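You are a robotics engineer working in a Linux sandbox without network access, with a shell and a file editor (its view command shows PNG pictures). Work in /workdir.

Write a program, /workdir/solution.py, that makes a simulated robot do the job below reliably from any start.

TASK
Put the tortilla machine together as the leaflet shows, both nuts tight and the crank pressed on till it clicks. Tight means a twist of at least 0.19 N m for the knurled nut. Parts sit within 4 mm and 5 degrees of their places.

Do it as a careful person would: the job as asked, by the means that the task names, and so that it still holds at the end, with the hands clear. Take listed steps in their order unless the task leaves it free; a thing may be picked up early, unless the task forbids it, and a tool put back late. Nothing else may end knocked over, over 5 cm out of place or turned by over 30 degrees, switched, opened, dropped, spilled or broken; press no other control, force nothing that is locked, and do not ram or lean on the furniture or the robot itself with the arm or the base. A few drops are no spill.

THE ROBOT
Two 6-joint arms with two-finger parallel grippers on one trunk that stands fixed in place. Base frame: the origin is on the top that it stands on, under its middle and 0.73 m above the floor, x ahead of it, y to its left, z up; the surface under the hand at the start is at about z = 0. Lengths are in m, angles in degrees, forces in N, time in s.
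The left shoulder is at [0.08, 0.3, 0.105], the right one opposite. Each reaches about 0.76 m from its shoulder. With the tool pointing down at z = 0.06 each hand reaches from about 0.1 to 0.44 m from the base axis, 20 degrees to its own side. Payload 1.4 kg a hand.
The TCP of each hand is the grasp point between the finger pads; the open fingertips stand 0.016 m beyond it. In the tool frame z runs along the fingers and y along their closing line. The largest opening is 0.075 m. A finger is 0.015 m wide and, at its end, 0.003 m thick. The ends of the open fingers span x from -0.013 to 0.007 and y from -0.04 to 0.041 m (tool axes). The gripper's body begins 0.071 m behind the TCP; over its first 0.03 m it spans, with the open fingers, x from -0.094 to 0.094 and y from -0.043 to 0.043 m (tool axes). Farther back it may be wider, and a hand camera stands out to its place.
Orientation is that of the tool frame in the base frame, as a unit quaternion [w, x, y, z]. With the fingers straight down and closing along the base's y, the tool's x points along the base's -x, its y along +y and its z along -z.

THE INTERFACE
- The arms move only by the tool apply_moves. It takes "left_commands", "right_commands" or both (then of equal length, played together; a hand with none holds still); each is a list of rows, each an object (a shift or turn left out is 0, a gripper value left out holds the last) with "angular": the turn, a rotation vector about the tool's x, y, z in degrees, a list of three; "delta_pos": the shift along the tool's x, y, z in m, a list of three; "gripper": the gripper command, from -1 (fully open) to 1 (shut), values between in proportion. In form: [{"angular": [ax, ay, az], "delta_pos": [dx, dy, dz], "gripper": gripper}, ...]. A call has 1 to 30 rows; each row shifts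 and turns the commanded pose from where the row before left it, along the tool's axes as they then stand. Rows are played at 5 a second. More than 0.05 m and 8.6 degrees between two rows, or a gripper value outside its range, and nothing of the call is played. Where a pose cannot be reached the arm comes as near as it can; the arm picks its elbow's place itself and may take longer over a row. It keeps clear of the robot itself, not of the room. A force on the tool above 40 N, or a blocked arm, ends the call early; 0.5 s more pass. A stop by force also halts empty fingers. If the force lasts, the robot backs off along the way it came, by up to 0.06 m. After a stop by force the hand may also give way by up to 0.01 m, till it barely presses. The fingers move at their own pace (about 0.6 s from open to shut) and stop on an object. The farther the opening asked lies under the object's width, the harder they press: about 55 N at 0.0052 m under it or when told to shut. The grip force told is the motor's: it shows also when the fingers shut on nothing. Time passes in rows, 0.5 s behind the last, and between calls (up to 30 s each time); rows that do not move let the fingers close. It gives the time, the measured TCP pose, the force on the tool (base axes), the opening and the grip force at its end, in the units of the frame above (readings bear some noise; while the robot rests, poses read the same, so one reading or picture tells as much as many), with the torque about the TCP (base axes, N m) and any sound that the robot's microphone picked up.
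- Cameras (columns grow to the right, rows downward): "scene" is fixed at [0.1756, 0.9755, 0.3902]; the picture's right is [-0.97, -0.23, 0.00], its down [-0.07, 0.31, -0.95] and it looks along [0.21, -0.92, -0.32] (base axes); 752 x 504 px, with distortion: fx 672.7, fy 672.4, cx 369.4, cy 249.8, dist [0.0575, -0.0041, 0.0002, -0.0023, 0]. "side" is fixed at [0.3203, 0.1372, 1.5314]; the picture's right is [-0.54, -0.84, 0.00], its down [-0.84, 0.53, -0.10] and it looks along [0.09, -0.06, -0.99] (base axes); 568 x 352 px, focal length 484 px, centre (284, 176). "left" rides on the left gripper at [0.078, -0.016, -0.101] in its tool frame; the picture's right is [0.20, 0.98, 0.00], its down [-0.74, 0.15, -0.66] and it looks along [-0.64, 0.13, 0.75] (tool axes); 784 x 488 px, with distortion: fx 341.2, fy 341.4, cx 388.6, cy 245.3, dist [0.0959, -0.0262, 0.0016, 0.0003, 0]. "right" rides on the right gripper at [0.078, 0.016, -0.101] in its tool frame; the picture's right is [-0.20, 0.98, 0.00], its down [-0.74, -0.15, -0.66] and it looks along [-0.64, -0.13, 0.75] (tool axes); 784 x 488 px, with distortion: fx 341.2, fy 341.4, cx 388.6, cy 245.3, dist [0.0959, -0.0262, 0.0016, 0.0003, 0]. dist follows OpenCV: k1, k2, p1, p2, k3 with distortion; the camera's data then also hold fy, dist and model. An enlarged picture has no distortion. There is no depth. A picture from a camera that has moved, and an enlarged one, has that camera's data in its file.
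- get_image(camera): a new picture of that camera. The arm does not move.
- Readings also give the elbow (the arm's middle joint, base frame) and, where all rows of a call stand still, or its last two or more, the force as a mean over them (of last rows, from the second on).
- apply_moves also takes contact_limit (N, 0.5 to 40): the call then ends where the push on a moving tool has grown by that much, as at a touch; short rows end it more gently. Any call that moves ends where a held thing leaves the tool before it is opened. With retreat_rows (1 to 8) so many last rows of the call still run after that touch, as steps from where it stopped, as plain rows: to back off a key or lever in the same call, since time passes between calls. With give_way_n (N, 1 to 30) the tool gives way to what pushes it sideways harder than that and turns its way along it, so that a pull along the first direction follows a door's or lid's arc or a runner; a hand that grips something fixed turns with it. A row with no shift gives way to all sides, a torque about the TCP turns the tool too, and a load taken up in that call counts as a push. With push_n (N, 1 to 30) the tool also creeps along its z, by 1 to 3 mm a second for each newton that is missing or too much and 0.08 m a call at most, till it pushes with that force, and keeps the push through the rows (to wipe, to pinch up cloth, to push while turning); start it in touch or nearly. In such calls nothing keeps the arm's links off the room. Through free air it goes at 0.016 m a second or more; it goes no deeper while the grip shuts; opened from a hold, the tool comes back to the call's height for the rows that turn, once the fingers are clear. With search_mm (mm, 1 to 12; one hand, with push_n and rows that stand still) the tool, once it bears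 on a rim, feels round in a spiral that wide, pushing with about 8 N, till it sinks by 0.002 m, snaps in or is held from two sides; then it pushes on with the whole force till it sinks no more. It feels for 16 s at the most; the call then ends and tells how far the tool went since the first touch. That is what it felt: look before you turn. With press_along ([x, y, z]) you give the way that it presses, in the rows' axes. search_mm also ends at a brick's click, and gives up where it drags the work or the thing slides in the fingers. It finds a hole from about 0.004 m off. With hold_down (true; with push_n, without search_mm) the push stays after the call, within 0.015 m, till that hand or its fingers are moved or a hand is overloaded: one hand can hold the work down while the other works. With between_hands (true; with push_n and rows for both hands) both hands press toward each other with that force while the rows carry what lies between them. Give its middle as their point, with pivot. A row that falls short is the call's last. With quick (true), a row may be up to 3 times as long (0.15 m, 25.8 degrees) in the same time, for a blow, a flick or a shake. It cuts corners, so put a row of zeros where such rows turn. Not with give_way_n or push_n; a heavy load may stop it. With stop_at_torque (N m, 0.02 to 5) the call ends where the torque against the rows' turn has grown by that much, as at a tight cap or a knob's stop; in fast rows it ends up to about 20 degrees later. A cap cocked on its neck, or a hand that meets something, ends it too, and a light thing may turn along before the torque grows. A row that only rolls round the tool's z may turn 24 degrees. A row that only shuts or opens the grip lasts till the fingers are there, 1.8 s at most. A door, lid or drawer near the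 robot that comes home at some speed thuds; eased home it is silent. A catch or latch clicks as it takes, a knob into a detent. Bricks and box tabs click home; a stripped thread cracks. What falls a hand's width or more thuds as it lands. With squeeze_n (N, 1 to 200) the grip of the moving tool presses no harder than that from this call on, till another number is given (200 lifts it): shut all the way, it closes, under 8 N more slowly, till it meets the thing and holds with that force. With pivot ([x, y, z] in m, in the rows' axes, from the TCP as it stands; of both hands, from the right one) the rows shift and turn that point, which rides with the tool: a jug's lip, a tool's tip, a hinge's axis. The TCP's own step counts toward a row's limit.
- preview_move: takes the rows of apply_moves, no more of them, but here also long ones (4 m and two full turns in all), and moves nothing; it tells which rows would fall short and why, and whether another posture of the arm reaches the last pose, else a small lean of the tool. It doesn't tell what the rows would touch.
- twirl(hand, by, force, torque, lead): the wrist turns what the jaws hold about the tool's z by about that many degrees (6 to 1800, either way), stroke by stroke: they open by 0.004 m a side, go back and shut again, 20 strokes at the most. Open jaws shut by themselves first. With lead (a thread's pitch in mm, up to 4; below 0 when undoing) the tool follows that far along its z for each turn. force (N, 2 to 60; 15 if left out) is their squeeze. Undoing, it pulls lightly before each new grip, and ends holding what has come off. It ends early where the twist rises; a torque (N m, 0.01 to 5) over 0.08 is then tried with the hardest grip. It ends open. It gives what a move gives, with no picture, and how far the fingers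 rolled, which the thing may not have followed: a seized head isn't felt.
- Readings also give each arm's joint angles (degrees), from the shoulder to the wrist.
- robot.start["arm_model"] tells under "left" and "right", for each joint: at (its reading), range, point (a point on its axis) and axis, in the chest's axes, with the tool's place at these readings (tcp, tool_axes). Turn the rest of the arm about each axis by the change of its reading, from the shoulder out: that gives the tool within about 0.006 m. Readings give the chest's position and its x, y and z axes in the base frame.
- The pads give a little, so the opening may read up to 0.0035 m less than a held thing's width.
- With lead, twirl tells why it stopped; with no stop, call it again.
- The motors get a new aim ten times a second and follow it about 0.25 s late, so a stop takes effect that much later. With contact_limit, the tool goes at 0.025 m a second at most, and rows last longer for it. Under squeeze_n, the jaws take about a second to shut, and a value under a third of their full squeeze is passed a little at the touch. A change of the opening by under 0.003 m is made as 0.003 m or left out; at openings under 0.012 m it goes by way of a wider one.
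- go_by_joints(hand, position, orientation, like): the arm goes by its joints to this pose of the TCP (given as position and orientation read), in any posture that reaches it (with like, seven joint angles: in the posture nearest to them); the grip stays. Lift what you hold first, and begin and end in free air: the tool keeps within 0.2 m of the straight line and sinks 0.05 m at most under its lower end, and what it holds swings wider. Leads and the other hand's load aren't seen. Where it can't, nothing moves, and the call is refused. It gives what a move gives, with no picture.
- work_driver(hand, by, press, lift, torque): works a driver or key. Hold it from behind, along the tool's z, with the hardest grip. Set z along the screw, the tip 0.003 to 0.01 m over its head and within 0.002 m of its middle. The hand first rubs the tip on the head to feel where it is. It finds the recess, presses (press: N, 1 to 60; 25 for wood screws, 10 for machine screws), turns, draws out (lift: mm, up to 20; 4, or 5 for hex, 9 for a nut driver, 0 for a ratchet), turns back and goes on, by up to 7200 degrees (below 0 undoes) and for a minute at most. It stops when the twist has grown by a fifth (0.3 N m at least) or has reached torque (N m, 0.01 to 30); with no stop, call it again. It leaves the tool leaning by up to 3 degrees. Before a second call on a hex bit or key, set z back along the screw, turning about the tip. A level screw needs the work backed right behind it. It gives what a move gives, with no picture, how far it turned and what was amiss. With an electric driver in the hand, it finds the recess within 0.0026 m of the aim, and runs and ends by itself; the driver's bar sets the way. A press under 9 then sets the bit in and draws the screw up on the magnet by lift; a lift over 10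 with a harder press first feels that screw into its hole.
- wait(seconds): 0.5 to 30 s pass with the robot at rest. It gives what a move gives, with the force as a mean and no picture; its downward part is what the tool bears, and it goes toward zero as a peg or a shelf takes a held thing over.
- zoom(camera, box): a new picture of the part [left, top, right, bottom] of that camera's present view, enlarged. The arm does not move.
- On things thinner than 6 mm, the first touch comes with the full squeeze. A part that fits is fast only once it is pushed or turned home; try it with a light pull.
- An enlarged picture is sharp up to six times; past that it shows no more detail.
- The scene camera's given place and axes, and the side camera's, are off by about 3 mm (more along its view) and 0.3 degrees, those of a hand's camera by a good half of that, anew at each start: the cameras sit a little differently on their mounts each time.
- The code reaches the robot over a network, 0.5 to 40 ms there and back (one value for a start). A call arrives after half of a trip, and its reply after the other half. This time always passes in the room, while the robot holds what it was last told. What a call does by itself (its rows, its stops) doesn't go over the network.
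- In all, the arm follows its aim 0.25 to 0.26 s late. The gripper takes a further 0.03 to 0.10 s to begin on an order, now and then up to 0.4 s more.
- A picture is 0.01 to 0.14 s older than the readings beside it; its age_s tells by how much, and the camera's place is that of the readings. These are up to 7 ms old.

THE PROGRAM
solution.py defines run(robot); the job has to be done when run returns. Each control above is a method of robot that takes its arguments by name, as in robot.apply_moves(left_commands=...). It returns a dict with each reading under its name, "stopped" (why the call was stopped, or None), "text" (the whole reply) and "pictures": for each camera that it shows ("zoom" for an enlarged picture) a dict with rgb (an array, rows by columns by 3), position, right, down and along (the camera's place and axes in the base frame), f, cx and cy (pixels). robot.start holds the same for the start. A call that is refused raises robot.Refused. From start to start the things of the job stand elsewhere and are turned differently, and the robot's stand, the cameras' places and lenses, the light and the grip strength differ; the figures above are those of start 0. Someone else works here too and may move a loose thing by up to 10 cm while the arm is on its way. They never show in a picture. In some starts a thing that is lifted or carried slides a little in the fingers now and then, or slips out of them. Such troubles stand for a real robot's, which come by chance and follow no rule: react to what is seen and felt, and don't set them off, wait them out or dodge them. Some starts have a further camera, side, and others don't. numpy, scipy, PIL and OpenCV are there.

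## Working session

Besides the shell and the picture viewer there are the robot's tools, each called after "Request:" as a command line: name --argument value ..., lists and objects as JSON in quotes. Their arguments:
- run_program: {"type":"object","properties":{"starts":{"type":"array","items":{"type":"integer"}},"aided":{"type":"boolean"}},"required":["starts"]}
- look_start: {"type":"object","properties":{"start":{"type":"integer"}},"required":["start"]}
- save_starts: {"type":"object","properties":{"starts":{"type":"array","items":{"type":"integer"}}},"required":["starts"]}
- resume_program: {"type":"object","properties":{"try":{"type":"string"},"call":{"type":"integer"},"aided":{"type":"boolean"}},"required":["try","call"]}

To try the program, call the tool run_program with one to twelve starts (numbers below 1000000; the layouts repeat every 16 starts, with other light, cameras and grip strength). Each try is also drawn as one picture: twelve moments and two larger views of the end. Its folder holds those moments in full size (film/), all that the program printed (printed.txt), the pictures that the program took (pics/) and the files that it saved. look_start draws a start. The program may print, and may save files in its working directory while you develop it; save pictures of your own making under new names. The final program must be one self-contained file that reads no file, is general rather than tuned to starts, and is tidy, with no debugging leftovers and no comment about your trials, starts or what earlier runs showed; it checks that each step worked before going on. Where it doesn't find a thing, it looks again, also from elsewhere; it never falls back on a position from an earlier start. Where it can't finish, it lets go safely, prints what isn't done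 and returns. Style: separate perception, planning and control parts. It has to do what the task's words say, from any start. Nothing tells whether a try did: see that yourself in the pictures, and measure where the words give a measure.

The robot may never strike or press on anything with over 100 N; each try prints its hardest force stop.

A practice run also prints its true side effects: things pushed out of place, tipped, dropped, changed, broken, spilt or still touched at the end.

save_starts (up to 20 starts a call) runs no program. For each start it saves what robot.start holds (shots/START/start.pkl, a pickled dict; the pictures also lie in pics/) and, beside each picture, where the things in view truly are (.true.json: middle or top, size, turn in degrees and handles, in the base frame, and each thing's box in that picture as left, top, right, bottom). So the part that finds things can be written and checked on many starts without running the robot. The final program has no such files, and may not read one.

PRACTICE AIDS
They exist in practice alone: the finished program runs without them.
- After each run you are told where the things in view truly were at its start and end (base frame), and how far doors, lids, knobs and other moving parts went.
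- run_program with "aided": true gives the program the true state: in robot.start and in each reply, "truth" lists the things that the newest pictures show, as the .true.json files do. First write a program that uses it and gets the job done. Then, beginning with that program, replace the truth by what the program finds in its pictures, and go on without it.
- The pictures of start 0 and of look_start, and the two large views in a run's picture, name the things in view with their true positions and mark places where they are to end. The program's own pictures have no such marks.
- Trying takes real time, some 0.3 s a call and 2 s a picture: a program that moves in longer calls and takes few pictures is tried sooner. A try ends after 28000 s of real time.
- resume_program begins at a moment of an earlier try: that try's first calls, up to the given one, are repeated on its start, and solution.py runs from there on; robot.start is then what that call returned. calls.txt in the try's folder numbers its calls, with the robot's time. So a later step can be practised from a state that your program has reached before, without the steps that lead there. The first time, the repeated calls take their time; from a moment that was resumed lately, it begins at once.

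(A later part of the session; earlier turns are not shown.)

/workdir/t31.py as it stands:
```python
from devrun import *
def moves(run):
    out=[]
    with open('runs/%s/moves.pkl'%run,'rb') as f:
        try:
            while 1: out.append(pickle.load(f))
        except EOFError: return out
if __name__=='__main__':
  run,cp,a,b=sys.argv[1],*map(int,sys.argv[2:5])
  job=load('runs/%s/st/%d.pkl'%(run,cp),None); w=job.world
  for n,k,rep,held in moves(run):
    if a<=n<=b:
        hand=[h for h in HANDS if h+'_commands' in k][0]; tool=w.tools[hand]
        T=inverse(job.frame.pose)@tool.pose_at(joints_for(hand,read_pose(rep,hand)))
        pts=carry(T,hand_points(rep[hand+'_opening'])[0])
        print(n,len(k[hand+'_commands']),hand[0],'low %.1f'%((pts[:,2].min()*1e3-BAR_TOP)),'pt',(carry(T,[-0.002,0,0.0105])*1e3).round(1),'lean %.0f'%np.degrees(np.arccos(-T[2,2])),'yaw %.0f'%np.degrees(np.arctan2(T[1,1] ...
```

Request:
run_program --starts '[127,128,129,130,131,132,133,134,135]'

```text
start 127: the program ran to its end; ended at 942 s after 513 calls; force stops 0; side effects: none; picture: runs/040_start127/film.png
truly, at the start (base frame, m): tortilla machine frame middle [0.325, -0.005, 0.062], turned -90.0 degrees; white roller middle [0.379, 0.322, 0.035], turned -179.0 degrees; blue roller middle [0.299, 0.332, 0.035], turned -179.0 degrees; bearing bar middle [0.445, 0.209, 0.022], turned -90.0 degrees; bearing bar middle [0.451, 0.128, 0.018], turned -28.0 degrees; gear guard middle [0.473, 0.354, 0.058], turned 0.0 degrees; dough hopper middle [0.476, -0.215, 0.034], turned -84.0 degrees; hopper lid middle [0.503, -0.422, 0.025], turned -77.0 degrees; tortilla slide middle [0.349, -0.221, 0.023], turned -84.0 degrees; knurled nut middle [0.386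, 0.126, 0.011], turned -175.0 degrees; knurled nut middle [0.294, 0.168, 0.016], turned -90.0 degrees; machine crank middle [0.369, -0.378, 0.018], turned 6.0 degrees; parts board middle [0.384, 0.284, 0.02], turned -90.0 degrees; parts board middle [0.414, -0.29, 0.004], turned -84.0 degrees; tortilla machine leaflet middle [0.625, 0.25, 0.133], turned -90.0 degrees; glass cloth middle [0.665, -0.242, 0.151], its own corners [[0.763, -0.305, 0.049], [0.587, -0.167, 0.047], [0.576, -0.179, 0.05], [0.745, -0.32, 0.05]], 13% lying open
truly, at the end (base frame, m): tortilla machine frame middle [0.325, -0.005, 0.062], turned -90.0 degrees; white roller middle [0.349, -0.022, 0.08], turned 180.0 degrees; blue roller middle [0.302, -0.013, 0.08], turned 180.0 degrees; bearing bar middle [0.325, -0.086, 0.099], turned -90.0 degrees; bearing bar middle [0.325, 0.05, 0.099], turned 90.0 degrees; gear guard middle [0.325, 0.073, 0.062], turned -90.0 degrees; dough hopper middle [0.326, -0.018, 0.131], turned -90.0 degrees; hopper lid middle [0.327, -0.018, 0.168], turned -90.0 degrees; tortilla slide middle [0.321, -0.018, 0.027], turned -90.0 degrees; knurled nut middle [0.325, -0.085, 0.12], turned -61.0 degrees; knurled nut middle [0.325, 0.051, 0.12], turned -114.0 degrees; machine crank middle [0.348, -0.135, 0.054], turned 178.0 degrees; parts board middle [0.384, 0.284, 0.02], turned -90.0 degrees; parts board middle [0.414, -0.29, 0.004], turned -84.0 degrees; pot cloth middle [0.656, -0.484, 0.222], its own corners [[0.739, -0.402, 0.134], [0.563, -0.532, 0.12], [0.57, -0.562, 0.143], [0.751, -0.427, 0.127]], 14% lying open; second towel arm middle [0.657, -0.356, 0.28], turned to 77.0 degrees (shut 0.0, open 122.0)
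truly, parts that move: second towel arm turns from 0 (shut) to 122 (open) degrees: 77 at the start, 77 to 77 on the way, 77 at the end; lowest towel arm turns from 0 (shut) to 122 (open) degrees: 42 at the start, 42 to 42 on the way, 42 at the end
The tortilla machine is put together.

start 128: the program ran to its end; ended at 844 s after 441 calls; force stops 0; side effects: none; picture: runs/040_start128/film.png
truly, at the start (base frame, m): tortilla machine frame middle [0.325, 0.045, 0.062], turned -90.0 degrees; white roller middle [0.375, 0.353, 0.035], turned -180.0 degrees; blue roller middle [0.295, 0.364, 0.035], turned -180.0 degrees; bearing bar middle [0.446, 0.171, 0.018], turned 153.0 degrees; bearing bar middle [0.432, 0.434, 0.022], turned -174.0 degrees; gear guard middle [0.469, 0.385, 0.058], turned 0.0 degrees; dough hopper middle [0.494, -0.234, 0.032], turned -93.0 degrees; hopper lid middle [0.462, -0.392, 0.025], turned -128.0 degrees; tortilla slide middle [0.323, -0.198, 0.023], turned -94.0 degrees; knurled nut middle [0.436, 0.292, 0.016], turned 30.0 degrees; knurled nut middle [0.289, 0.2, 0.016], turned -90.0 degrees; machine crank middle [0.315, -0.356, 0.018], turned -4.0 degrees; parts board middle [0.38, 0.315, 0.02], turned -90.0 degrees; parts board middle [0.375, -0.277, 0.004], turned -94.0 degrees; tortilla machine leaflet middle [0.625, 0.3, 0.133], turned -90.0 degrees; glass cloth middle [0.665, -0.192, 0.151], its own corners [[0.763, -0.255, 0.049], [0.587, -0.117, 0.047], [0.576, -0.129, 0.05], [0.745, -0.27, 0.05]], 13% lying open
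truly, at the end (base frame, m): tortilla machine frame middle [0.325, 0.045, 0.062], turned -90.0 degrees; white roller middle [0.348, 0.027, 0.08], turned -180.0 degrees; blue roller middle [0.302, 0.037, 0.08], turned -180.0 degrees; bearing bar middle [0.324, -0.036, 0.099], turned -90.0 degrees; bearing bar middle [0.325, 0.1, 0.1], turned 90.0 degrees; gear guard middle [0.467, 0.385, 0.058], turned -1.0 degrees; dough hopper middle [0.494, -0.234, 0.032], turned -93.0 degrees; hopper lid middle [0.462, -0.392, 0.025], turned -128.0 degrees; tortilla slide middle [0.323, -0.198, 0.023], turned -94.0 degrees; knurled nut middle [0.325, -0.035, 0.12], turned 173.0 degrees; knurled nut middle [0.325, 0.101, 0.12], turned -70.0 degrees; machine crank middle [0.315, -0.356, 0.018], turned -4.0 degrees; parts board middle [0.377, 0.314, 0.02], turned -91.0 degrees; parts board middle [0.375, -0.277, 0.004], turned -94.0 degrees; tortilla machine leaflet middle [0.625, 0.3, 0.133], turned -90.0 degrees; pot cloth middle [0.656, -0.434, 0.222], its own corners [[0.739, -0.352, 0.134], [0.563, -0.482, 0.12], [0.57, -0.512, 0.143], [0.751, -0.377, 0.127]], 14% lying open
truly, parts that move: second towel arm turns from 0 (shut) to 122 (open) degrees: 77 at the start, 77 to 77 on the way, 77 at the end; third towel arm turns from 0 (shut) to 122 (open) degrees: 117 at the start, 117 to 117 on the way, 117 at the end; lowest towel arm turns from 0 (shut) to 122 (open) degrees: 42 at the start, 42 to 42 on the way, 42 at the end
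nut: the left hand was stopped (stopped in row 6 (left hand): the held thing left the tool; the commanded pose is now the measured one)
gear guard: the gear guard is not where it was
gear guard: the gear guard is not where it was
gear guard: the gear guard is not where it was
gear guard: the left hand was stopped (stopped in row 5 (left hand): the held thing left the tool; the commanded pose is now the measured one)
gear guard: the gear guard is not where it was
gear guard: the gear guard is not where it was
gear guard: the gear guard is not where it was
gear guard: the gear guard is not where it was
Not done: gear guard, hopper, lid, slide, crank

start 129: the program ran to its end; ended at 900 s after 502 calls; force stops 0; side effects: none; picture: runs/040_start129/film.png
truly, at the start (base frame, m): tortilla machine frame middle [0.325, 0.045, 0.062], turned -90.0 degrees; white roller middle [0.375, 0.353, 0.035], turned -180.0 degrees; blue roller middle [0.295, 0.364, 0.035], turned -180.0 degrees; bearing bar middle [0.44, 0.24, 0.022], turned -90.0 degrees; bearing bar middle [0.454, 0.166, 0.022], turned 86.0 degrees; gear guard middle [0.469, 0.385, 0.058], turned 0.0 degrees; dough hopper middle [0.459, -0.188, 0.034], turned -81.0 degrees; hopper lid middle [0.487, -0.379, 0.025], turned -48.0 degrees; tortilla slide middle [0.332, -0.2, 0.023], turned -81.0 degrees; knurled nut middle [0.345, 0.2, 0.016], turned -90.0 degrees; knurled nut middle [0.289, 0.2, 0.016], turned -90.0 degrees; machine crank middle [0.358, -0.355, 0.018], turned 9.0 degrees; parts board middle [0.38, 0.315, 0.02], turned -90.0 degrees; parts board middle [0.399, -0.265, 0.004], turned -81.0 degrees; tortilla machine leaflet middle [0.625, 0.3, 0.133], turned -90.0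 degrees; glass cloth middle [0.665, -0.192, 0.151], its own corners [[0.763, -0.255, 0.049], [0.587, -0.117, 0.047], [0.576, -0.129, 0.05], [0.745, -0.27, 0.05]], 13% lying open
truly, at the end (base frame, m): tortilla machine frame middle [0.325, 0.045, 0.062], turned -90.0 degrees; white roller middle [0.349, 0.028, 0.08], turned 180.0 degrees; blue roller middle [0.302, 0.038, 0.08], turned -180.0 degrees; bearing bar middle [0.324, 0.1, 0.1], turned -90.0 degrees; bearing bar middle [0.324, -0.036, 0.099], turned 90.0 degrees; gear guard middle [0.324, 0.123, 0.062], turned -90.0 degrees; dough hopper middle [0.325, 0.032, 0.131], turned -90.0 degrees; hopper lid middle [0.326, 0.031, 0.168], turned -90.0 degrees; tortilla slide middle [0.321, 0.032, 0.027], turned -90.0 degrees; knurled nut middle [0.325, 0.101, 0.12], turned -30.0 degrees; knurled nut middle [0.325, -0.035, 0.12], turned -16.0 degrees; parts board middle [0.38, 0.315, 0.02], turned -90.0 degrees; parts board middle [0.4, -0.265, 0.004], turned -81.0 degrees; tortilla machine leaflet middle [0.625, 0.3, 0.133], turned -90.0 degrees; pot cloth middle [0.656, -0.434, 0.222], its own corners [[0.739, -0.352, 0.134], [0.563, -0.482, 0.12], [0.57, -0.512, 0.143], [0.751, -0.377, 0.127]], 14% lying open; second towel arm middle [0.657, -0.306, 0.28], turned to 77.0 degrees (shut 0.0, open 122.0)
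truly, parts that move: second towel arm turns from 0 (shut) to 122 (open) degrees: 77 at the start, 77 to 77 on the way, 77 at the end; lowest towel arm turns from 0 (shut) to 122 (open) degrees: 42 at the start, 42 to 42 on the way, 42 at the end
The tortilla machine is put together.

start 130: the program ran to its end; ended at 900 s after 508 calls; force stops 0; side effects: none; picture: runs/040_start130/film.png
truly, at the start (base frame, m): tortilla machine frame middle [0.325, 0.145, 0.062], turned -90.0 degrees; white roller middle [0.375, 0.453, 0.035], turned -180.0 degrees; blue roller middle [0.295, 0.464, 0.035], turned -180.0 degrees; bearing bar middle [0.44, 0.34, 0.022], turned -90.0 degrees; bearing bar middle [0.44, 0.288, 0.022], turned -90.0 degrees; gear guard middle [0.469, 0.485, 0.058], turned 0.0 degrees; dough hopper middle [0.439, -0.089, 0.034], turned -85.0 degrees; hopper lid middle [0.515, -0.275, 0.024], turned -19.0 degrees; tortilla slide middle [0.312, -0.092, 0.023], turned -85.0 degrees; knurled nut middle [0.345, 0.3, 0.016], turned -90.0 degrees; knurled nut middle [0.227, 0.408, 0.008], turned 83.0 degrees; machine crank middle [0.327, -0.249, 0.018], turned 5.0 degrees; parts board middle [0.374, -0.162, 0.004], turned -85.0 degrees; pot cloth middle [0.656, -0.334, 0.222], its own corners [[0.739, -0.252, 0.134], [0.563, -0.382, 0.12], [0.57, -0.412, 0.143], [0.751, -0.277, 0.127]], 14% lying open; parts board middle [0.38, 0.415, 0.02], turned -90.0 degrees; second towel arm middle [0.657, -0.206, 0.28], turned to 77.0 degrees (shut 0.0, open 122.0)
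truly, at the end (base frame, m): tortilla machine frame middle [0.325, 0.145, 0.062], turned -90.0 degrees; white roller middle [0.349, 0.127, 0.08], turned 180.0 degrees; blue roller middle [0.301, 0.138, 0.08], turned -180.0 degrees; bearing bar middle [0.325, 0.064, 0.099], turned -90.0 degrees; bearing bar middle [0.325, 0.2, 0.1], turned -90.0 degrees; gear guard middle [0.324, 0.222, 0.061], turned -90.0 degrees; dough hopper middle [0.324, 0.131, 0.131], turned -90.0 degrees; hopper lid middle [0.324, 0.131, 0.168], turned 90.0 degrees; tortilla slide middle [0.321, 0.133, 0.027], turned -90.0 degrees; knurled nut middle [0.325, 0.065, 0.12], turned 26.0 degrees; knurled nut middle [0.325, 0.201, 0.12], turned -46.0 degrees; machine crank middle [0.347, 0.014, 0.054], turned 180.0 degrees; parts board middle [0.38, 0.415, 0.02], turned -90.0 degrees; parts board middle [0.374, -0.162, 0.004], turned -85.0 degrees; tortilla machine leaflet middle [0.619, 0.422, 0.133], turned -90.0 degrees; pot cloth middle [0.656, -0.334, 0.222], its own corners [[0.739, -0.252, 0.134], [0.563, -0.382, 0.12], [0.57, -0.412, 0.143], [0.751, -0.277, 0.127]], 14% lying open
truly, parts that move: second towel arm turns from 0 (shut) to 122 (open) degrees: 77 at the start, 77 to 77 on the way, 77 at the end; lowest towel arm turns from 0 (shut) to 122 (open) degrees: 42 at the start, 42 to 42 on the way, 42 at the end; top towel arm turns from 0 (shut) to 122 (open) degrees: 12 at the start, 12 to 12 on the way, 12 at the end
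The tortilla machine is put together.

start 131: the program ran to its end; ended at 880 s after 506 calls; force stops 0; side effects: none; picture: runs/040_start131/film.png
truly, at the start (base frame, m): tortilla machine frame middle [0.325, 0.095, 0.062], turned -90.0 degrees; white roller middle [0.379, 0.415, 0.035], turned -179.0 degrees; blue roller middle [0.299, 0.425, 0.035], turned -179.0 degrees; bearing bar middle [0.437, 0.335, 0.022], turned 5.0 degrees; bearing bar middle [0.447, 0.251, 0.022], turned -89.0 degrees; gear guard middle [0.473, 0.449, 0.058], turned 1.0 degrees; dough hopper middle [0.446, -0.174, 0.034], turned -87.0 degrees; hopper lid middle [0.472, -0.38, 0.025], turned -22.0 degrees; tortilla slide middle [0.319, -0.174, 0.023], turned -87.0 degrees; knurled nut middle [0.352, 0.262, 0.016], turned -89.0 degrees; knurled nut middle [0.296, 0.261, 0.016], turned -89.0 degrees; machine crank middle [0.33, -0.331, 0.018], turned 3.0 degrees; parts board middle [0.38, -0.246, 0.004], turned -87.0 degrees; parts board middle [0.385, 0.377, 0.02], turned -89.0 degrees; tortilla machine leaflet middle [0.625, 0.35, 0.133], turned -90.0 degrees; pot cloth middle [0.656, -0.384, 0.222], its own corners [[0.739, -0.302, 0.134], [0.563, -0.432, 0.12], [0.57, -0.462, 0.143], [0.751, -0.327, 0.127]], 14% lying open
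truly, at the end (base frame, m): tortilla machine frame middle [0.325, 0.095, 0.062], turned -90.0 degrees; white roller middle [0.349, 0.077, 0.08], turned -180.0 degrees; blue roller middle [0.301, 0.086, 0.08], turned -179.0 degrees; bearing bar middle [0.325, 0.014, 0.1], turned 90.0 degrees; bearing bar middle [0.325, 0.15, 0.099], turned -90.0 degrees; gear guard middle [0.325, 0.174, 0.062], turned -90.0 degrees; dough hopper middle [0.324, 0.081, 0.131], turned -90.0 degrees; hopper lid middle [0.324, 0.081, 0.168], turned 90.0 degrees; tortilla slide middle [0.321, 0.082, 0.027], turned -90.0 degrees; knurled nut middle [0.325, 0.015, 0.12], turned -128.0 degrees; knurled nut middle [0.325, 0.151, 0.12], turned -52.0 degrees; machine crank middle [0.347, -0.035, 0.054], turned 180.0 degrees; parts board middle [0.384, 0.377, 0.02], turned -89.0 degrees; parts board middle [0.38, -0.246, 0.004], turned -87.0 degrees; tortilla machine leaflet middle [0.625, 0.35, 0.133], turned -90.0 degrees; pot cloth middle [0.656, -0.384, 0.222], its own corners [[0.739, -0.302, 0.134], [0.563, -0.432, 0.12], [0.57, -0.462, 0.143], [0.751, -0.327, 0.127]], 14% lying open
truly, parts that move: second towel arm turns from 0 (shut) to 122 (open) degrees: 77 at the start, 77 to 77 on the way, 77 at the end; third towel arm turns from 0 (shut) to 122 (open) degrees: 117 at the start, 117 to 117 on the way, 117 at the end; lowest towel arm turns from 0 (shut) to 122 (open) degrees: 42 at the start, 42 to 42 on the way, 42 at the end
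The tortilla machine is put together.

start 132: the program ran to its end; ended at 985 s after 553 calls; force stops 0; side effects: none; picture: runs/040_start132/film.png
truly, at the start (base frame, m): tortilla machine frame middle [0.325, -0.005, 0.062], turned -90.0 degrees; white roller middle [0.375, 0.303, 0.035], turned -180.0 degrees; blue roller middle [0.295, 0.314, 0.035], turned -180.0 degrees; bearing bar middle [0.44, 0.19, 0.022], turned -90.0 degrees; bearing bar middle [0.44, 0.138, 0.022], turned -90.0 degrees; gear guard middle [0.469, 0.335, 0.058], turned 0.0 degrees; dough hopper middle [0.471, -0.251, 0.034], turned -96.0 degrees; hopper lid middle [0.431, -0.46, 0.025], turned 90.0 degrees; tortilla slide middle [0.345, -0.23, 0.023], turned -96.0 degrees; knurled nut middle [0.446, 0.249, 0.016], turned 143.0 degrees; knurled nut middle [0.236, 0.229, 0.008], turned -120.0 degrees; machine crank middle [0.331, -0.387, 0.018], turned -6.0 degrees; parts board middle [0.38, 0.265, 0.02], turned -90.0 degrees; parts board middle [0.393, -0.31, 0.004], turned -96.0 degrees; tortilla machine leaflet middle [0.62, 0.242, 0.133], turned -90.0 degrees; glass cloth middle [0.665, -0.242, 0.151], its own corners [[0.763, -0.305, 0.049], [0.587, -0.167, 0.047], [0.576, -0.179, 0.05], [0.745, -0.32, 0.05]], 13% lying open
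truly, at the end (base frame, m): tortilla machine frame middle [0.325, -0.005, 0.062], turned -90.0 degrees; white roller middle [0.349, -0.023, 0.08], turned 180.0 degrees; blue roller middle [0.301, -0.012, 0.08], turned -180.0 degrees; bearing bar middle [0.326, 0.05, 0.099], turned -90.0 degrees; bearing bar middle [0.326, -0.086, 0.1], turned -90.0 degrees; gear guard middle [0.325, 0.073, 0.062], turned -90.0 degrees; dough hopper middle [0.326, -0.018, 0.131], turned -90.0 degrees; hopper lid middle [0.326, -0.017, 0.168], turned 90.0 degrees; tortilla slide middle [0.321, -0.018, 0.027], turned -90.0 degrees; knurled nut middle [0.325, -0.085, 0.12], turned 50.0 degrees; knurled nut middle [0.325, 0.051, 0.12], turned 170.0 degrees; machine crank middle [0.348, -0.135, 0.054], turned 180.0 degrees; parts board middle [0.393, -0.31, 0.004], turned -96.0 degrees; parts board middle [0.381, 0.265, 0.02], turned -90.0 degrees; pot cloth middle [0.656, -0.484, 0.222], its own corners [[0.739, -0.402, 0.134], [0.563, -0.532, 0.12], [0.57, -0.562, 0.143], [0.751, -0.427, 0.127]], 14% lying open; second towel arm middle [0.657, -0.356, 0.28], turned to 77.0 degrees (shut 0.0, open 122.0)
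truly, parts that move: second towel arm turns from 0 (shut) to 122 (open) degrees: 77 at the start, 77 to 77 on the way, 77 at the end; lowest towel arm turns from 0 (shut) to 122 (open) degrees: 42 at the start, 42 to 42 on the way, 42 at the end
The tortilla machine is put together.

start 133: the program ran to its end; ended at 959 s after 529 calls; force stops 0; side effects: none; picture: runs/040_start133/film.png
truly, at the start (base frame, m): tortilla machine frame middle [0.325, 0.045, 0.062], turned -90.0 degrees; white roller middle [0.375, 0.353, 0.035], turned -180.0 degrees; blue roller middle [0.295, 0.364, 0.035], turned -180.0 degrees; bearing bar middle [0.44, 0.24, 0.022], turned -90.0 degrees; bearing bar middle [0.44, 0.188, 0.022], turned -90.0 degrees; gear guard middle [0.469, 0.385, 0.058], turned 0.0 degrees; dough hopper middle [0.485, -0.192, 0.034], turned -98.0 degrees; hopper lid middle [0.51, -0.352, 0.025], turned 50.0 degrees; tortilla slide middle [0.36, -0.167, 0.023], turned -98.0 degrees; knurled nut middle [0.345, 0.2, 0.016], turned -90.0 degrees; knurled nut middle [0.289, 0.2, 0.016], turned -90.0 degrees; machine crank middle [0.342, -0.324, 0.018], turned -8.0 degrees; parts board middle [0.38, 0.315, 0.02], turned -90.0 degrees; parts board middle [0.406, -0.249, 0.004], turned -98.0 degrees; tortilla machine leaflet middle [0.625, 0.3, 0.133], turned -90.0 degrees; glass cloth middle [0.665, -0.192, 0.151], its own corners [[0.763, -0.255, 0.049], [0.587, -0.117, 0.047], [0.576, -0.129, 0.05], [0.745, -0.27, 0.05]], 13% lying open
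truly, at the end (base frame, m): tortilla machine frame middle [0.325, 0.045, 0.062], turned -90.0 degrees; white roller middle [0.349, 0.027, 0.08], turned -180.0 degrees; blue roller middle [0.302, 0.037, 0.08], turned -180.0 degrees; bearing bar middle [0.324, -0.036, 0.099], turned -90.0 degrees; bearing bar middle [0.325, 0.1, 0.099], turned -90.0 degrees; gear guard middle [0.325, 0.123, 0.062], turned -90.0 degrees; dough hopper middle [0.325, 0.032, 0.131], turned -90.0 degrees; hopper lid middle [0.325, 0.032, 0.168], turned 90.0 degrees; tortilla slide middle [0.321, 0.032, 0.027], turned -90.0 degrees; knurled nut middle [0.325, 0.101, 0.12], turned 36.0 degrees; knurled nut middle [0.325, -0.035, 0.12], turned -92.0 degrees; machine crank middle [0.348, -0.085, 0.054], turned 180.0 degrees; parts board middle [0.381, 0.315, 0.02], turned -90.0 degrees; parts board middle [0.406, -0.249, 0.004], turned -98.0 degrees; tortilla machine leaflet middle [0.625, 0.3, 0.133], turned -90.0 degrees; pot cloth middle [0.656, -0.434, 0.222], its own corners [[0.739, -0.352, 0.134], [0.563, -0.482, 0.12], [0.57, -0.512, 0.143], [0.751, -0.377, 0.127]], 14% lying open
truly, parts that move: second towel arm turns from 0 (shut) to 122 (open) degrees: 77 at the start, 77 to 77 on the way, 77 at the end; third towel arm turns from 0 (shut) to 122 (open) degrees: 117 at the start, 117 to 117 on the way, 117 at the end; lowest towel arm turns from 0 (shut) to 122 (open) degrees: 42 at the start, 42 to 42 on the way, 42 at the end
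nut: the nut is not where it was
The tortilla machine is put together.

start 134: the program ran to its end; ended at 926 s after 516 calls; force stops 0; side effects: none; picture: runs/040_start134/film.png
truly, at the start (base frame, m): tortilla machine frame middle [0.325, -0.055, 0.062], turned -90.0 degrees; white roller middle [0.375, 0.253, 0.035], turned -180.0 degrees; blue roller middle [0.295, 0.264, 0.035], turned -180.0 degrees; bearing bar middle [0.44, 0.14, 0.022], turned -90.0 degrees; bearing bar middle [0.463, 0.06, 0.018], turned -37.0 degrees; gear guard middle [0.469, 0.285, 0.058], turned 0.0 degrees; dough hopper middle [0.509, -0.26, 0.033], turned 93.0 degrees; hopper lid middle [0.488, -0.516, 0.025], turned 171.0 degrees; tortilla slide middle [0.353, -0.321, 0.023], turned -82.0 degrees; knurled nut middle [0.428, 0.274, 0.016], turned 168.0 degrees; knurled nut middle [0.289, 0.1, 0.016], turned -90.0 degrees; machine crank middle [0.378, -0.478, 0.018], turned 8.0 degrees; parts board middle [0.38, 0.215, 0.02], turned -90.0 degrees; parts board middle [0.42, -0.388, 0.004], turned -82.0 degrees; tortilla machine leaflet middle [0.623, 0.184, 0.133], turned -90.0 degrees; glass cloth middle [0.665, -0.292, 0.151], its own corners [[0.763, -0.355, 0.049], [0.587, -0.217, 0.047], [0.576, -0.229, 0.05], [0.745, -0.37, 0.05]], 13% lying open
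truly, at the end (base frame, m): tortilla machine frame middle [0.325, -0.055, 0.062], turned -90.0 degrees; white roller middle [0.349, -0.073, 0.08], turned 180.0 degrees; blue roller middle [0.302, -0.063, 0.08], turned 180.0 degrees; bearing bar middle [0.324, -0.136, 0.1], turned -90.0 degrees; bearing bar middle [0.325, 0.0, 0.099], turned 90.0 degrees; gear guard middle [0.325, 0.022, 0.061], turned -90.0 degrees; dough hopper middle [0.326, -0.068, 0.131], turned 90.0 degrees; hopper lid middle [0.325, -0.068, 0.168], turned -90.0 degrees; tortilla slide middle [0.321, -0.068, 0.027], turned -90.0 degrees; knurled nut middle [0.325, -0.135, 0.12], turned 140.0 degrees; knurled nut middle [0.325, 0.001, 0.12], turned 91.0 degrees; machine crank middle [0.347, -0.185, 0.054], turned 180.0 degrees; parts board middle [0.42, -0.388, 0.004], turned -82.0 degrees; parts board middle [0.38, 0.215, 0.02], turned -90.0 degrees; second towel arm middle [0.657, -0.406, 0.28], turned to 77.0 degrees (shut 0.0, open 122.0); pot cloth middle [0.656, -0.534, 0.222], its own corners [[0.739, -0.452, 0.134], [0.563, -0.582, 0.12], [0.57, -0.612, 0.143], [0.751, -0.477, 0.127]], 14% lying open
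truly, parts that move: second towel arm turns from 0 (shut) to 122 (open) degrees: 77 at the start, 77 to 77 on the way, 77 at the end; lowest towel arm turns from 0 (shut) to 122 (open) degrees: 42 at the start, 42 to 42 on the way, 42 at the end; third towel arm turns from 0 (shut) to 122 (open) degrees: 117 at the start, 117 to 117 on the way, 117 at the end
The tortilla machine is put together.

start 135: the program ran to its end; ended at 915 s after 510 calls; force stops 0; side effects: none; picture: runs/040_start135/film.png
truly, at the start (base frame, m): tortilla machine frame middle [0.325, 0.045, 0.062], turned -90.0 degrees; white roller middle [0.375, 0.353, 0.035], turned -180.0 degrees; blue roller middle [0.295, 0.364, 0.035], turned -180.0 degrees; bearing bar middle [0.44, 0.24, 0.022], turned -90.0 degrees; bearing bar middle [0.44, 0.188, 0.022], turned -90.0 degrees; gear guard middle [0.469, 0.385, 0.058], turned 0.0 degrees; dough hopper middle [0.474, -0.188, 0.034], turned -101.0 degrees; hopper lid middle [0.502, -0.361, 0.024], turned -110.0 degrees; tortilla slide middle [0.351, -0.158, 0.023], turned -101.0 degrees; knurled nut middle [0.464, 0.287, 0.016], turned -69.0 degrees; knurled nut middle [0.289, 0.2, 0.016], turned -90.0 degrees; machine crank middle [0.324, -0.314, 0.018], turned -11.0 degrees; parts board middle [0.38, 0.315, 0.02], turned -90.0 degrees; parts board middle [0.393, -0.242, 0.004], turned -101.0 degrees; tortilla machine leaflet middle [0.621, 0.288, 0.133], turned -90.0 degrees; glass cloth middle [0.665, -0.192, 0.151], its own corners [[0.763, -0.255, 0.049], [0.587, -0.117, 0.047], [0.576, -0.129, 0.05], [0.745, -0.27, 0.05]], 13% lying open
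truly, at the end (base frame, m): tortilla machine frame middle [0.325, 0.045, 0.062], turned -90.0 degrees; white roller middle [0.349, 0.027, 0.08], turned 180.0 degrees; blue roller middle [0.302, 0.037, 0.08], turned 180.0 degrees; bearing bar middle [0.325, -0.036, 0.099], turned -90.0 degrees; bearing bar middle [0.324, 0.1, 0.099], turned -90.0 degrees; gear guard middle [0.324, 0.122, 0.061], turned -90.0 degrees; dough hopper middle [0.325, 0.031, 0.131], turned -90.0 degrees; hopper lid middle [0.326, 0.032, 0.168], turned -90.0 degrees; tortilla slide middle [0.321, 0.032, 0.027], turned -90.0 degrees; knurled nut middle [0.325, 0.101, 0.12], turned -22.0 degrees; machine crank middle [0.348, -0.085, 0.054], turned 179.0 degrees; parts board middle [0.38, 0.315, 0.02], turned -90.0 degrees; parts board middle [0.393, -0.242, 0.004], turned -101.0 degrees; pot cloth middle [0.656, -0.434, 0.222], its own corners [[0.739, -0.352, 0.134], [0.563, -0.482, 0.12], [0.57, -0.512, 0.143], [0.751, -0.377, 0.127]], 14% lying open; tortilla machine leaflet middle [0.621, 0.288, 0.133], turned -90.0 degrees; second towel arm middle [0.657, -0.306, 0.28], turned to 77.0 degrees (shut 0.0, open 122.0)
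truly, parts that move: second towel arm turns from 0 (shut) to 122 (open) degrees: 77 at the start, 77 to 77 on the way, 77 at the end; third towel arm turns from 0 (shut) to 122 (open) degrees: 117 at the start, 117 to 117 on the way, 117 at the end; lowest towel arm turns from 0 (shut) to 122 (open) degrees: 42 at the start, 42 to 42 on the way, 42 at the end; top towel arm turns from 0 (shut) to 122 (open) degrees: 12 at the start, 12 to 12 on the way, 12 at the end
bearing bar: the left hand was stopped (stopped in row 1 (left hand): the held thing left the tool; the commanded pose is now the measured one)
nut: the nut is not where it was
The tortilla machine is put together.
```

```bash
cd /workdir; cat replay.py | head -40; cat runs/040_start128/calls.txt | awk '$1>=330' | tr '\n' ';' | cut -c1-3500
```

```text
"""offline replay of a dev run from a checkpoint: the code gets the recorded replies and pictures"""
from t31 import *
import glob,tempfile
def pictures(run):
    calls=[l.split() for l in open('/workdir/runs/%s/calls.txt'%run)]; ns=[int(c[0]) for c in calls if c[3]=='get_image']
    fs=sorted((f for f in glob.glob('/workdir/runs/%s/pics/*.png'%run) if not os.path.basename(f).startswith('000')),key=lambda f:int(os.path.basename(f).split('_')[0]))
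    return dict(zip(ns[-len(fs):],fs))
def picture(f):
    p=json.load(open(f[:-3]+'json')); p['rgb']=cv2.imread(f)[...,::-1].copy(); return p
class End(BaseException): pass
class Fake:
    class Refused(Exception): pass
    def __init__(s,run,n,end):
        s.mv={m[0]:m[2] for m in moves(run)}; s.pics=pictures(run); s.n=n; s.end=end; s.start=None; s.last=s.mv[max(k for k in s.mv if k<=n)]
    def apply_moves(s,**k):
        if s.n+1 in s.mv: s.n+=1; s.last=s.mv[s.n]
        else: s.last=dict(s.last,stopped=None)
        CUR['r'].n=s.n; return s.last
    def get_image(s,camera):
        s.n=min(k for k in s.pics if k>s.n and camera in s.pics[k]); CUR['r'].n=s.n
        if s.n>s.end: raise End
        return {'pictures':{camera:picture(s.pics[s.n])}}
def replay(run,cp,end,what=None):
    fake=Fake(run,cp,end); os.makedirs('/workdir/runs/rp',exist_ok=True); os.chdir('/workdir/runs/rp')
    for f in ('log.txt','moves.pkl'):
        if os.path.exists(f): os.remove(f)
    job=begin(fake,(run,cp))
    try:
        if what: what(job)
        else: job.assemble()
    except End: pass
    os.chdir('/workdir'); return job
if __name__=='__main__': replay(sys.argv[1],int(sys.argv[2]),int(sys.argv[3]))
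330 596.2 s apply_moves;331 596.2 s get_image;332 600.9 s apply_moves;333 604.8 s apply_moves;334 608.6 s apply_moves;335 612.6 s apply_moves;336 616.5 s apply_moves;337 620.5 s apply_moves;338 620.6 s get_image;339 625.2 s apply_moves;340 629.2 s apply_moves;341 632.9 s apply_moves;342 636.7 s apply_moves;343 640.5 s apply_moves;344 644.4 s apply_moves;345 644.5 s get_image;346 649.5 s apply_moves;347 653.5 s apply_moves;348 657.2 s apply_moves;349 661.0 s apply_moves;350 664.8 s apply_moves;351 668.7 s apply_moves;352 668.8 s get_image;353 673.0 s apply_moves;354 676.7 s apply_moves;355 676.8 s get_image;356 681.4 s apply_moves;357 685.3 s apply_moves;358 686.5 s apply_moves;359 687.4 s apply_moves;360 694.8 s apply_moves;361 695.7 s apply_moves;362 696.8 s apply_moves;363 698.3 s apply_moves;364 699.9 s apply_moves;365 699.9 s get_image;366 703.4 s apply_moves;367 703.4 s get_image;368 708.0 s apply_moves;369 708.0 s get_image;370 714.0 s apply_moves;371 717.6 s apply_moves;372 717.6 s get_image;373 719.2 s apply_moves;374 719.2 s get_image;375 723.2 s apply_moves;376 723.2 s get_image;377 726.0 s apply_moves;378 726.0 s get_image;379 730.5 s apply_moves;380 730.5 s get_image;381 735.0 s apply_moves;382 735.0 s get_image;383 736.6 s apply_moves;384 736.6 s get_image;385 740.1 s apply_moves;386 740.2 s get_image;387 743.0 s apply_moves;388 743.0 s get_image;389 745.5 s apply_moves;390 745.5 s get_image;391 754.2 s apply_moves;392 756.0 s apply_moves;393 756.0 s get_image;394 757.6 s apply_moves;395 757.6 s get_image;396 759.8 s apply_moves;397 762.5 s apply_moves;398 762.6 s get_image;399 765.4 s apply_moves;400 765.4 s get_image;401 767.9 s apply_moves;402 768.0 s get_image;403 776.8 s apply_moves;404 778.1 s apply_moves;405 778.2 s get_image;406 779.8 s apply_moves;407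 779.8 s get_image;408 783.0 s apply_moves;409 783.0 s get_image;410 787.2 s apply_moves;411 787.3 s get_image;412 790.2 s apply_moves;413 790.2 s get_image;414 795.6 s apply_moves;415 795.6 s get_image;416 797.2 s apply_moves;417 797.2 s get_image;418 800.6 s apply_moves;419 800.6 s get_image;420 803.4 s apply_moves;421 803.4 s get_image;422 805.9 s apply_moves;423 805.9 s get_image;424 814.7 s apply_moves;425 816.1 s apply_moves;426 816.1 s get_image;427 817.7 s apply_moves;428 817.7 s get_image;429 821.1 s apply_moves;430 821.1 s get_image;431 823.9 s apply_moves;432 823.9 s get_image;433 826.4 s apply_moves;434 826.4 s get_image;435 835.4 s apply_moves;436 836.7 s apply_moves;437 836.7 s get_image;438 838.4 s apply_moves;439 838.5 s get_image;440 842.4 s apply_moves;441 843.5 s apply_moves;
```

View /workdir/runs/040_start128/film.png

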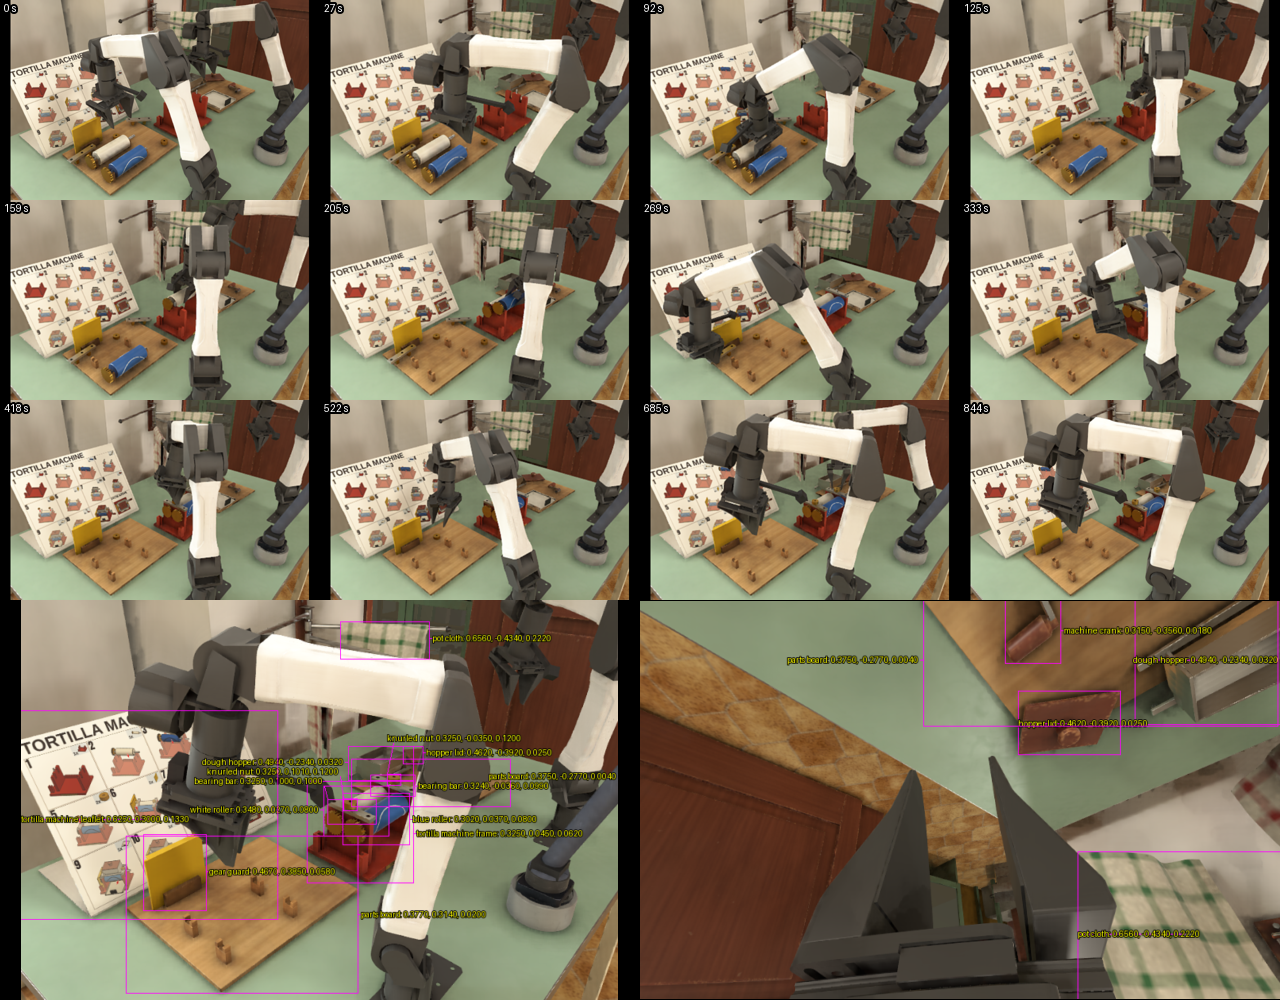

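```bash
cd /workdir && python crop.py 040_start128 372:0,0,784,488 374 376 378 380 382 384 386 388 390 393 395 && python - <<'E'
import cv2
print(cv2.imread('/workdir/v/a.jpg').shape)
E
```

```text
(1244, 1500, 3)
```

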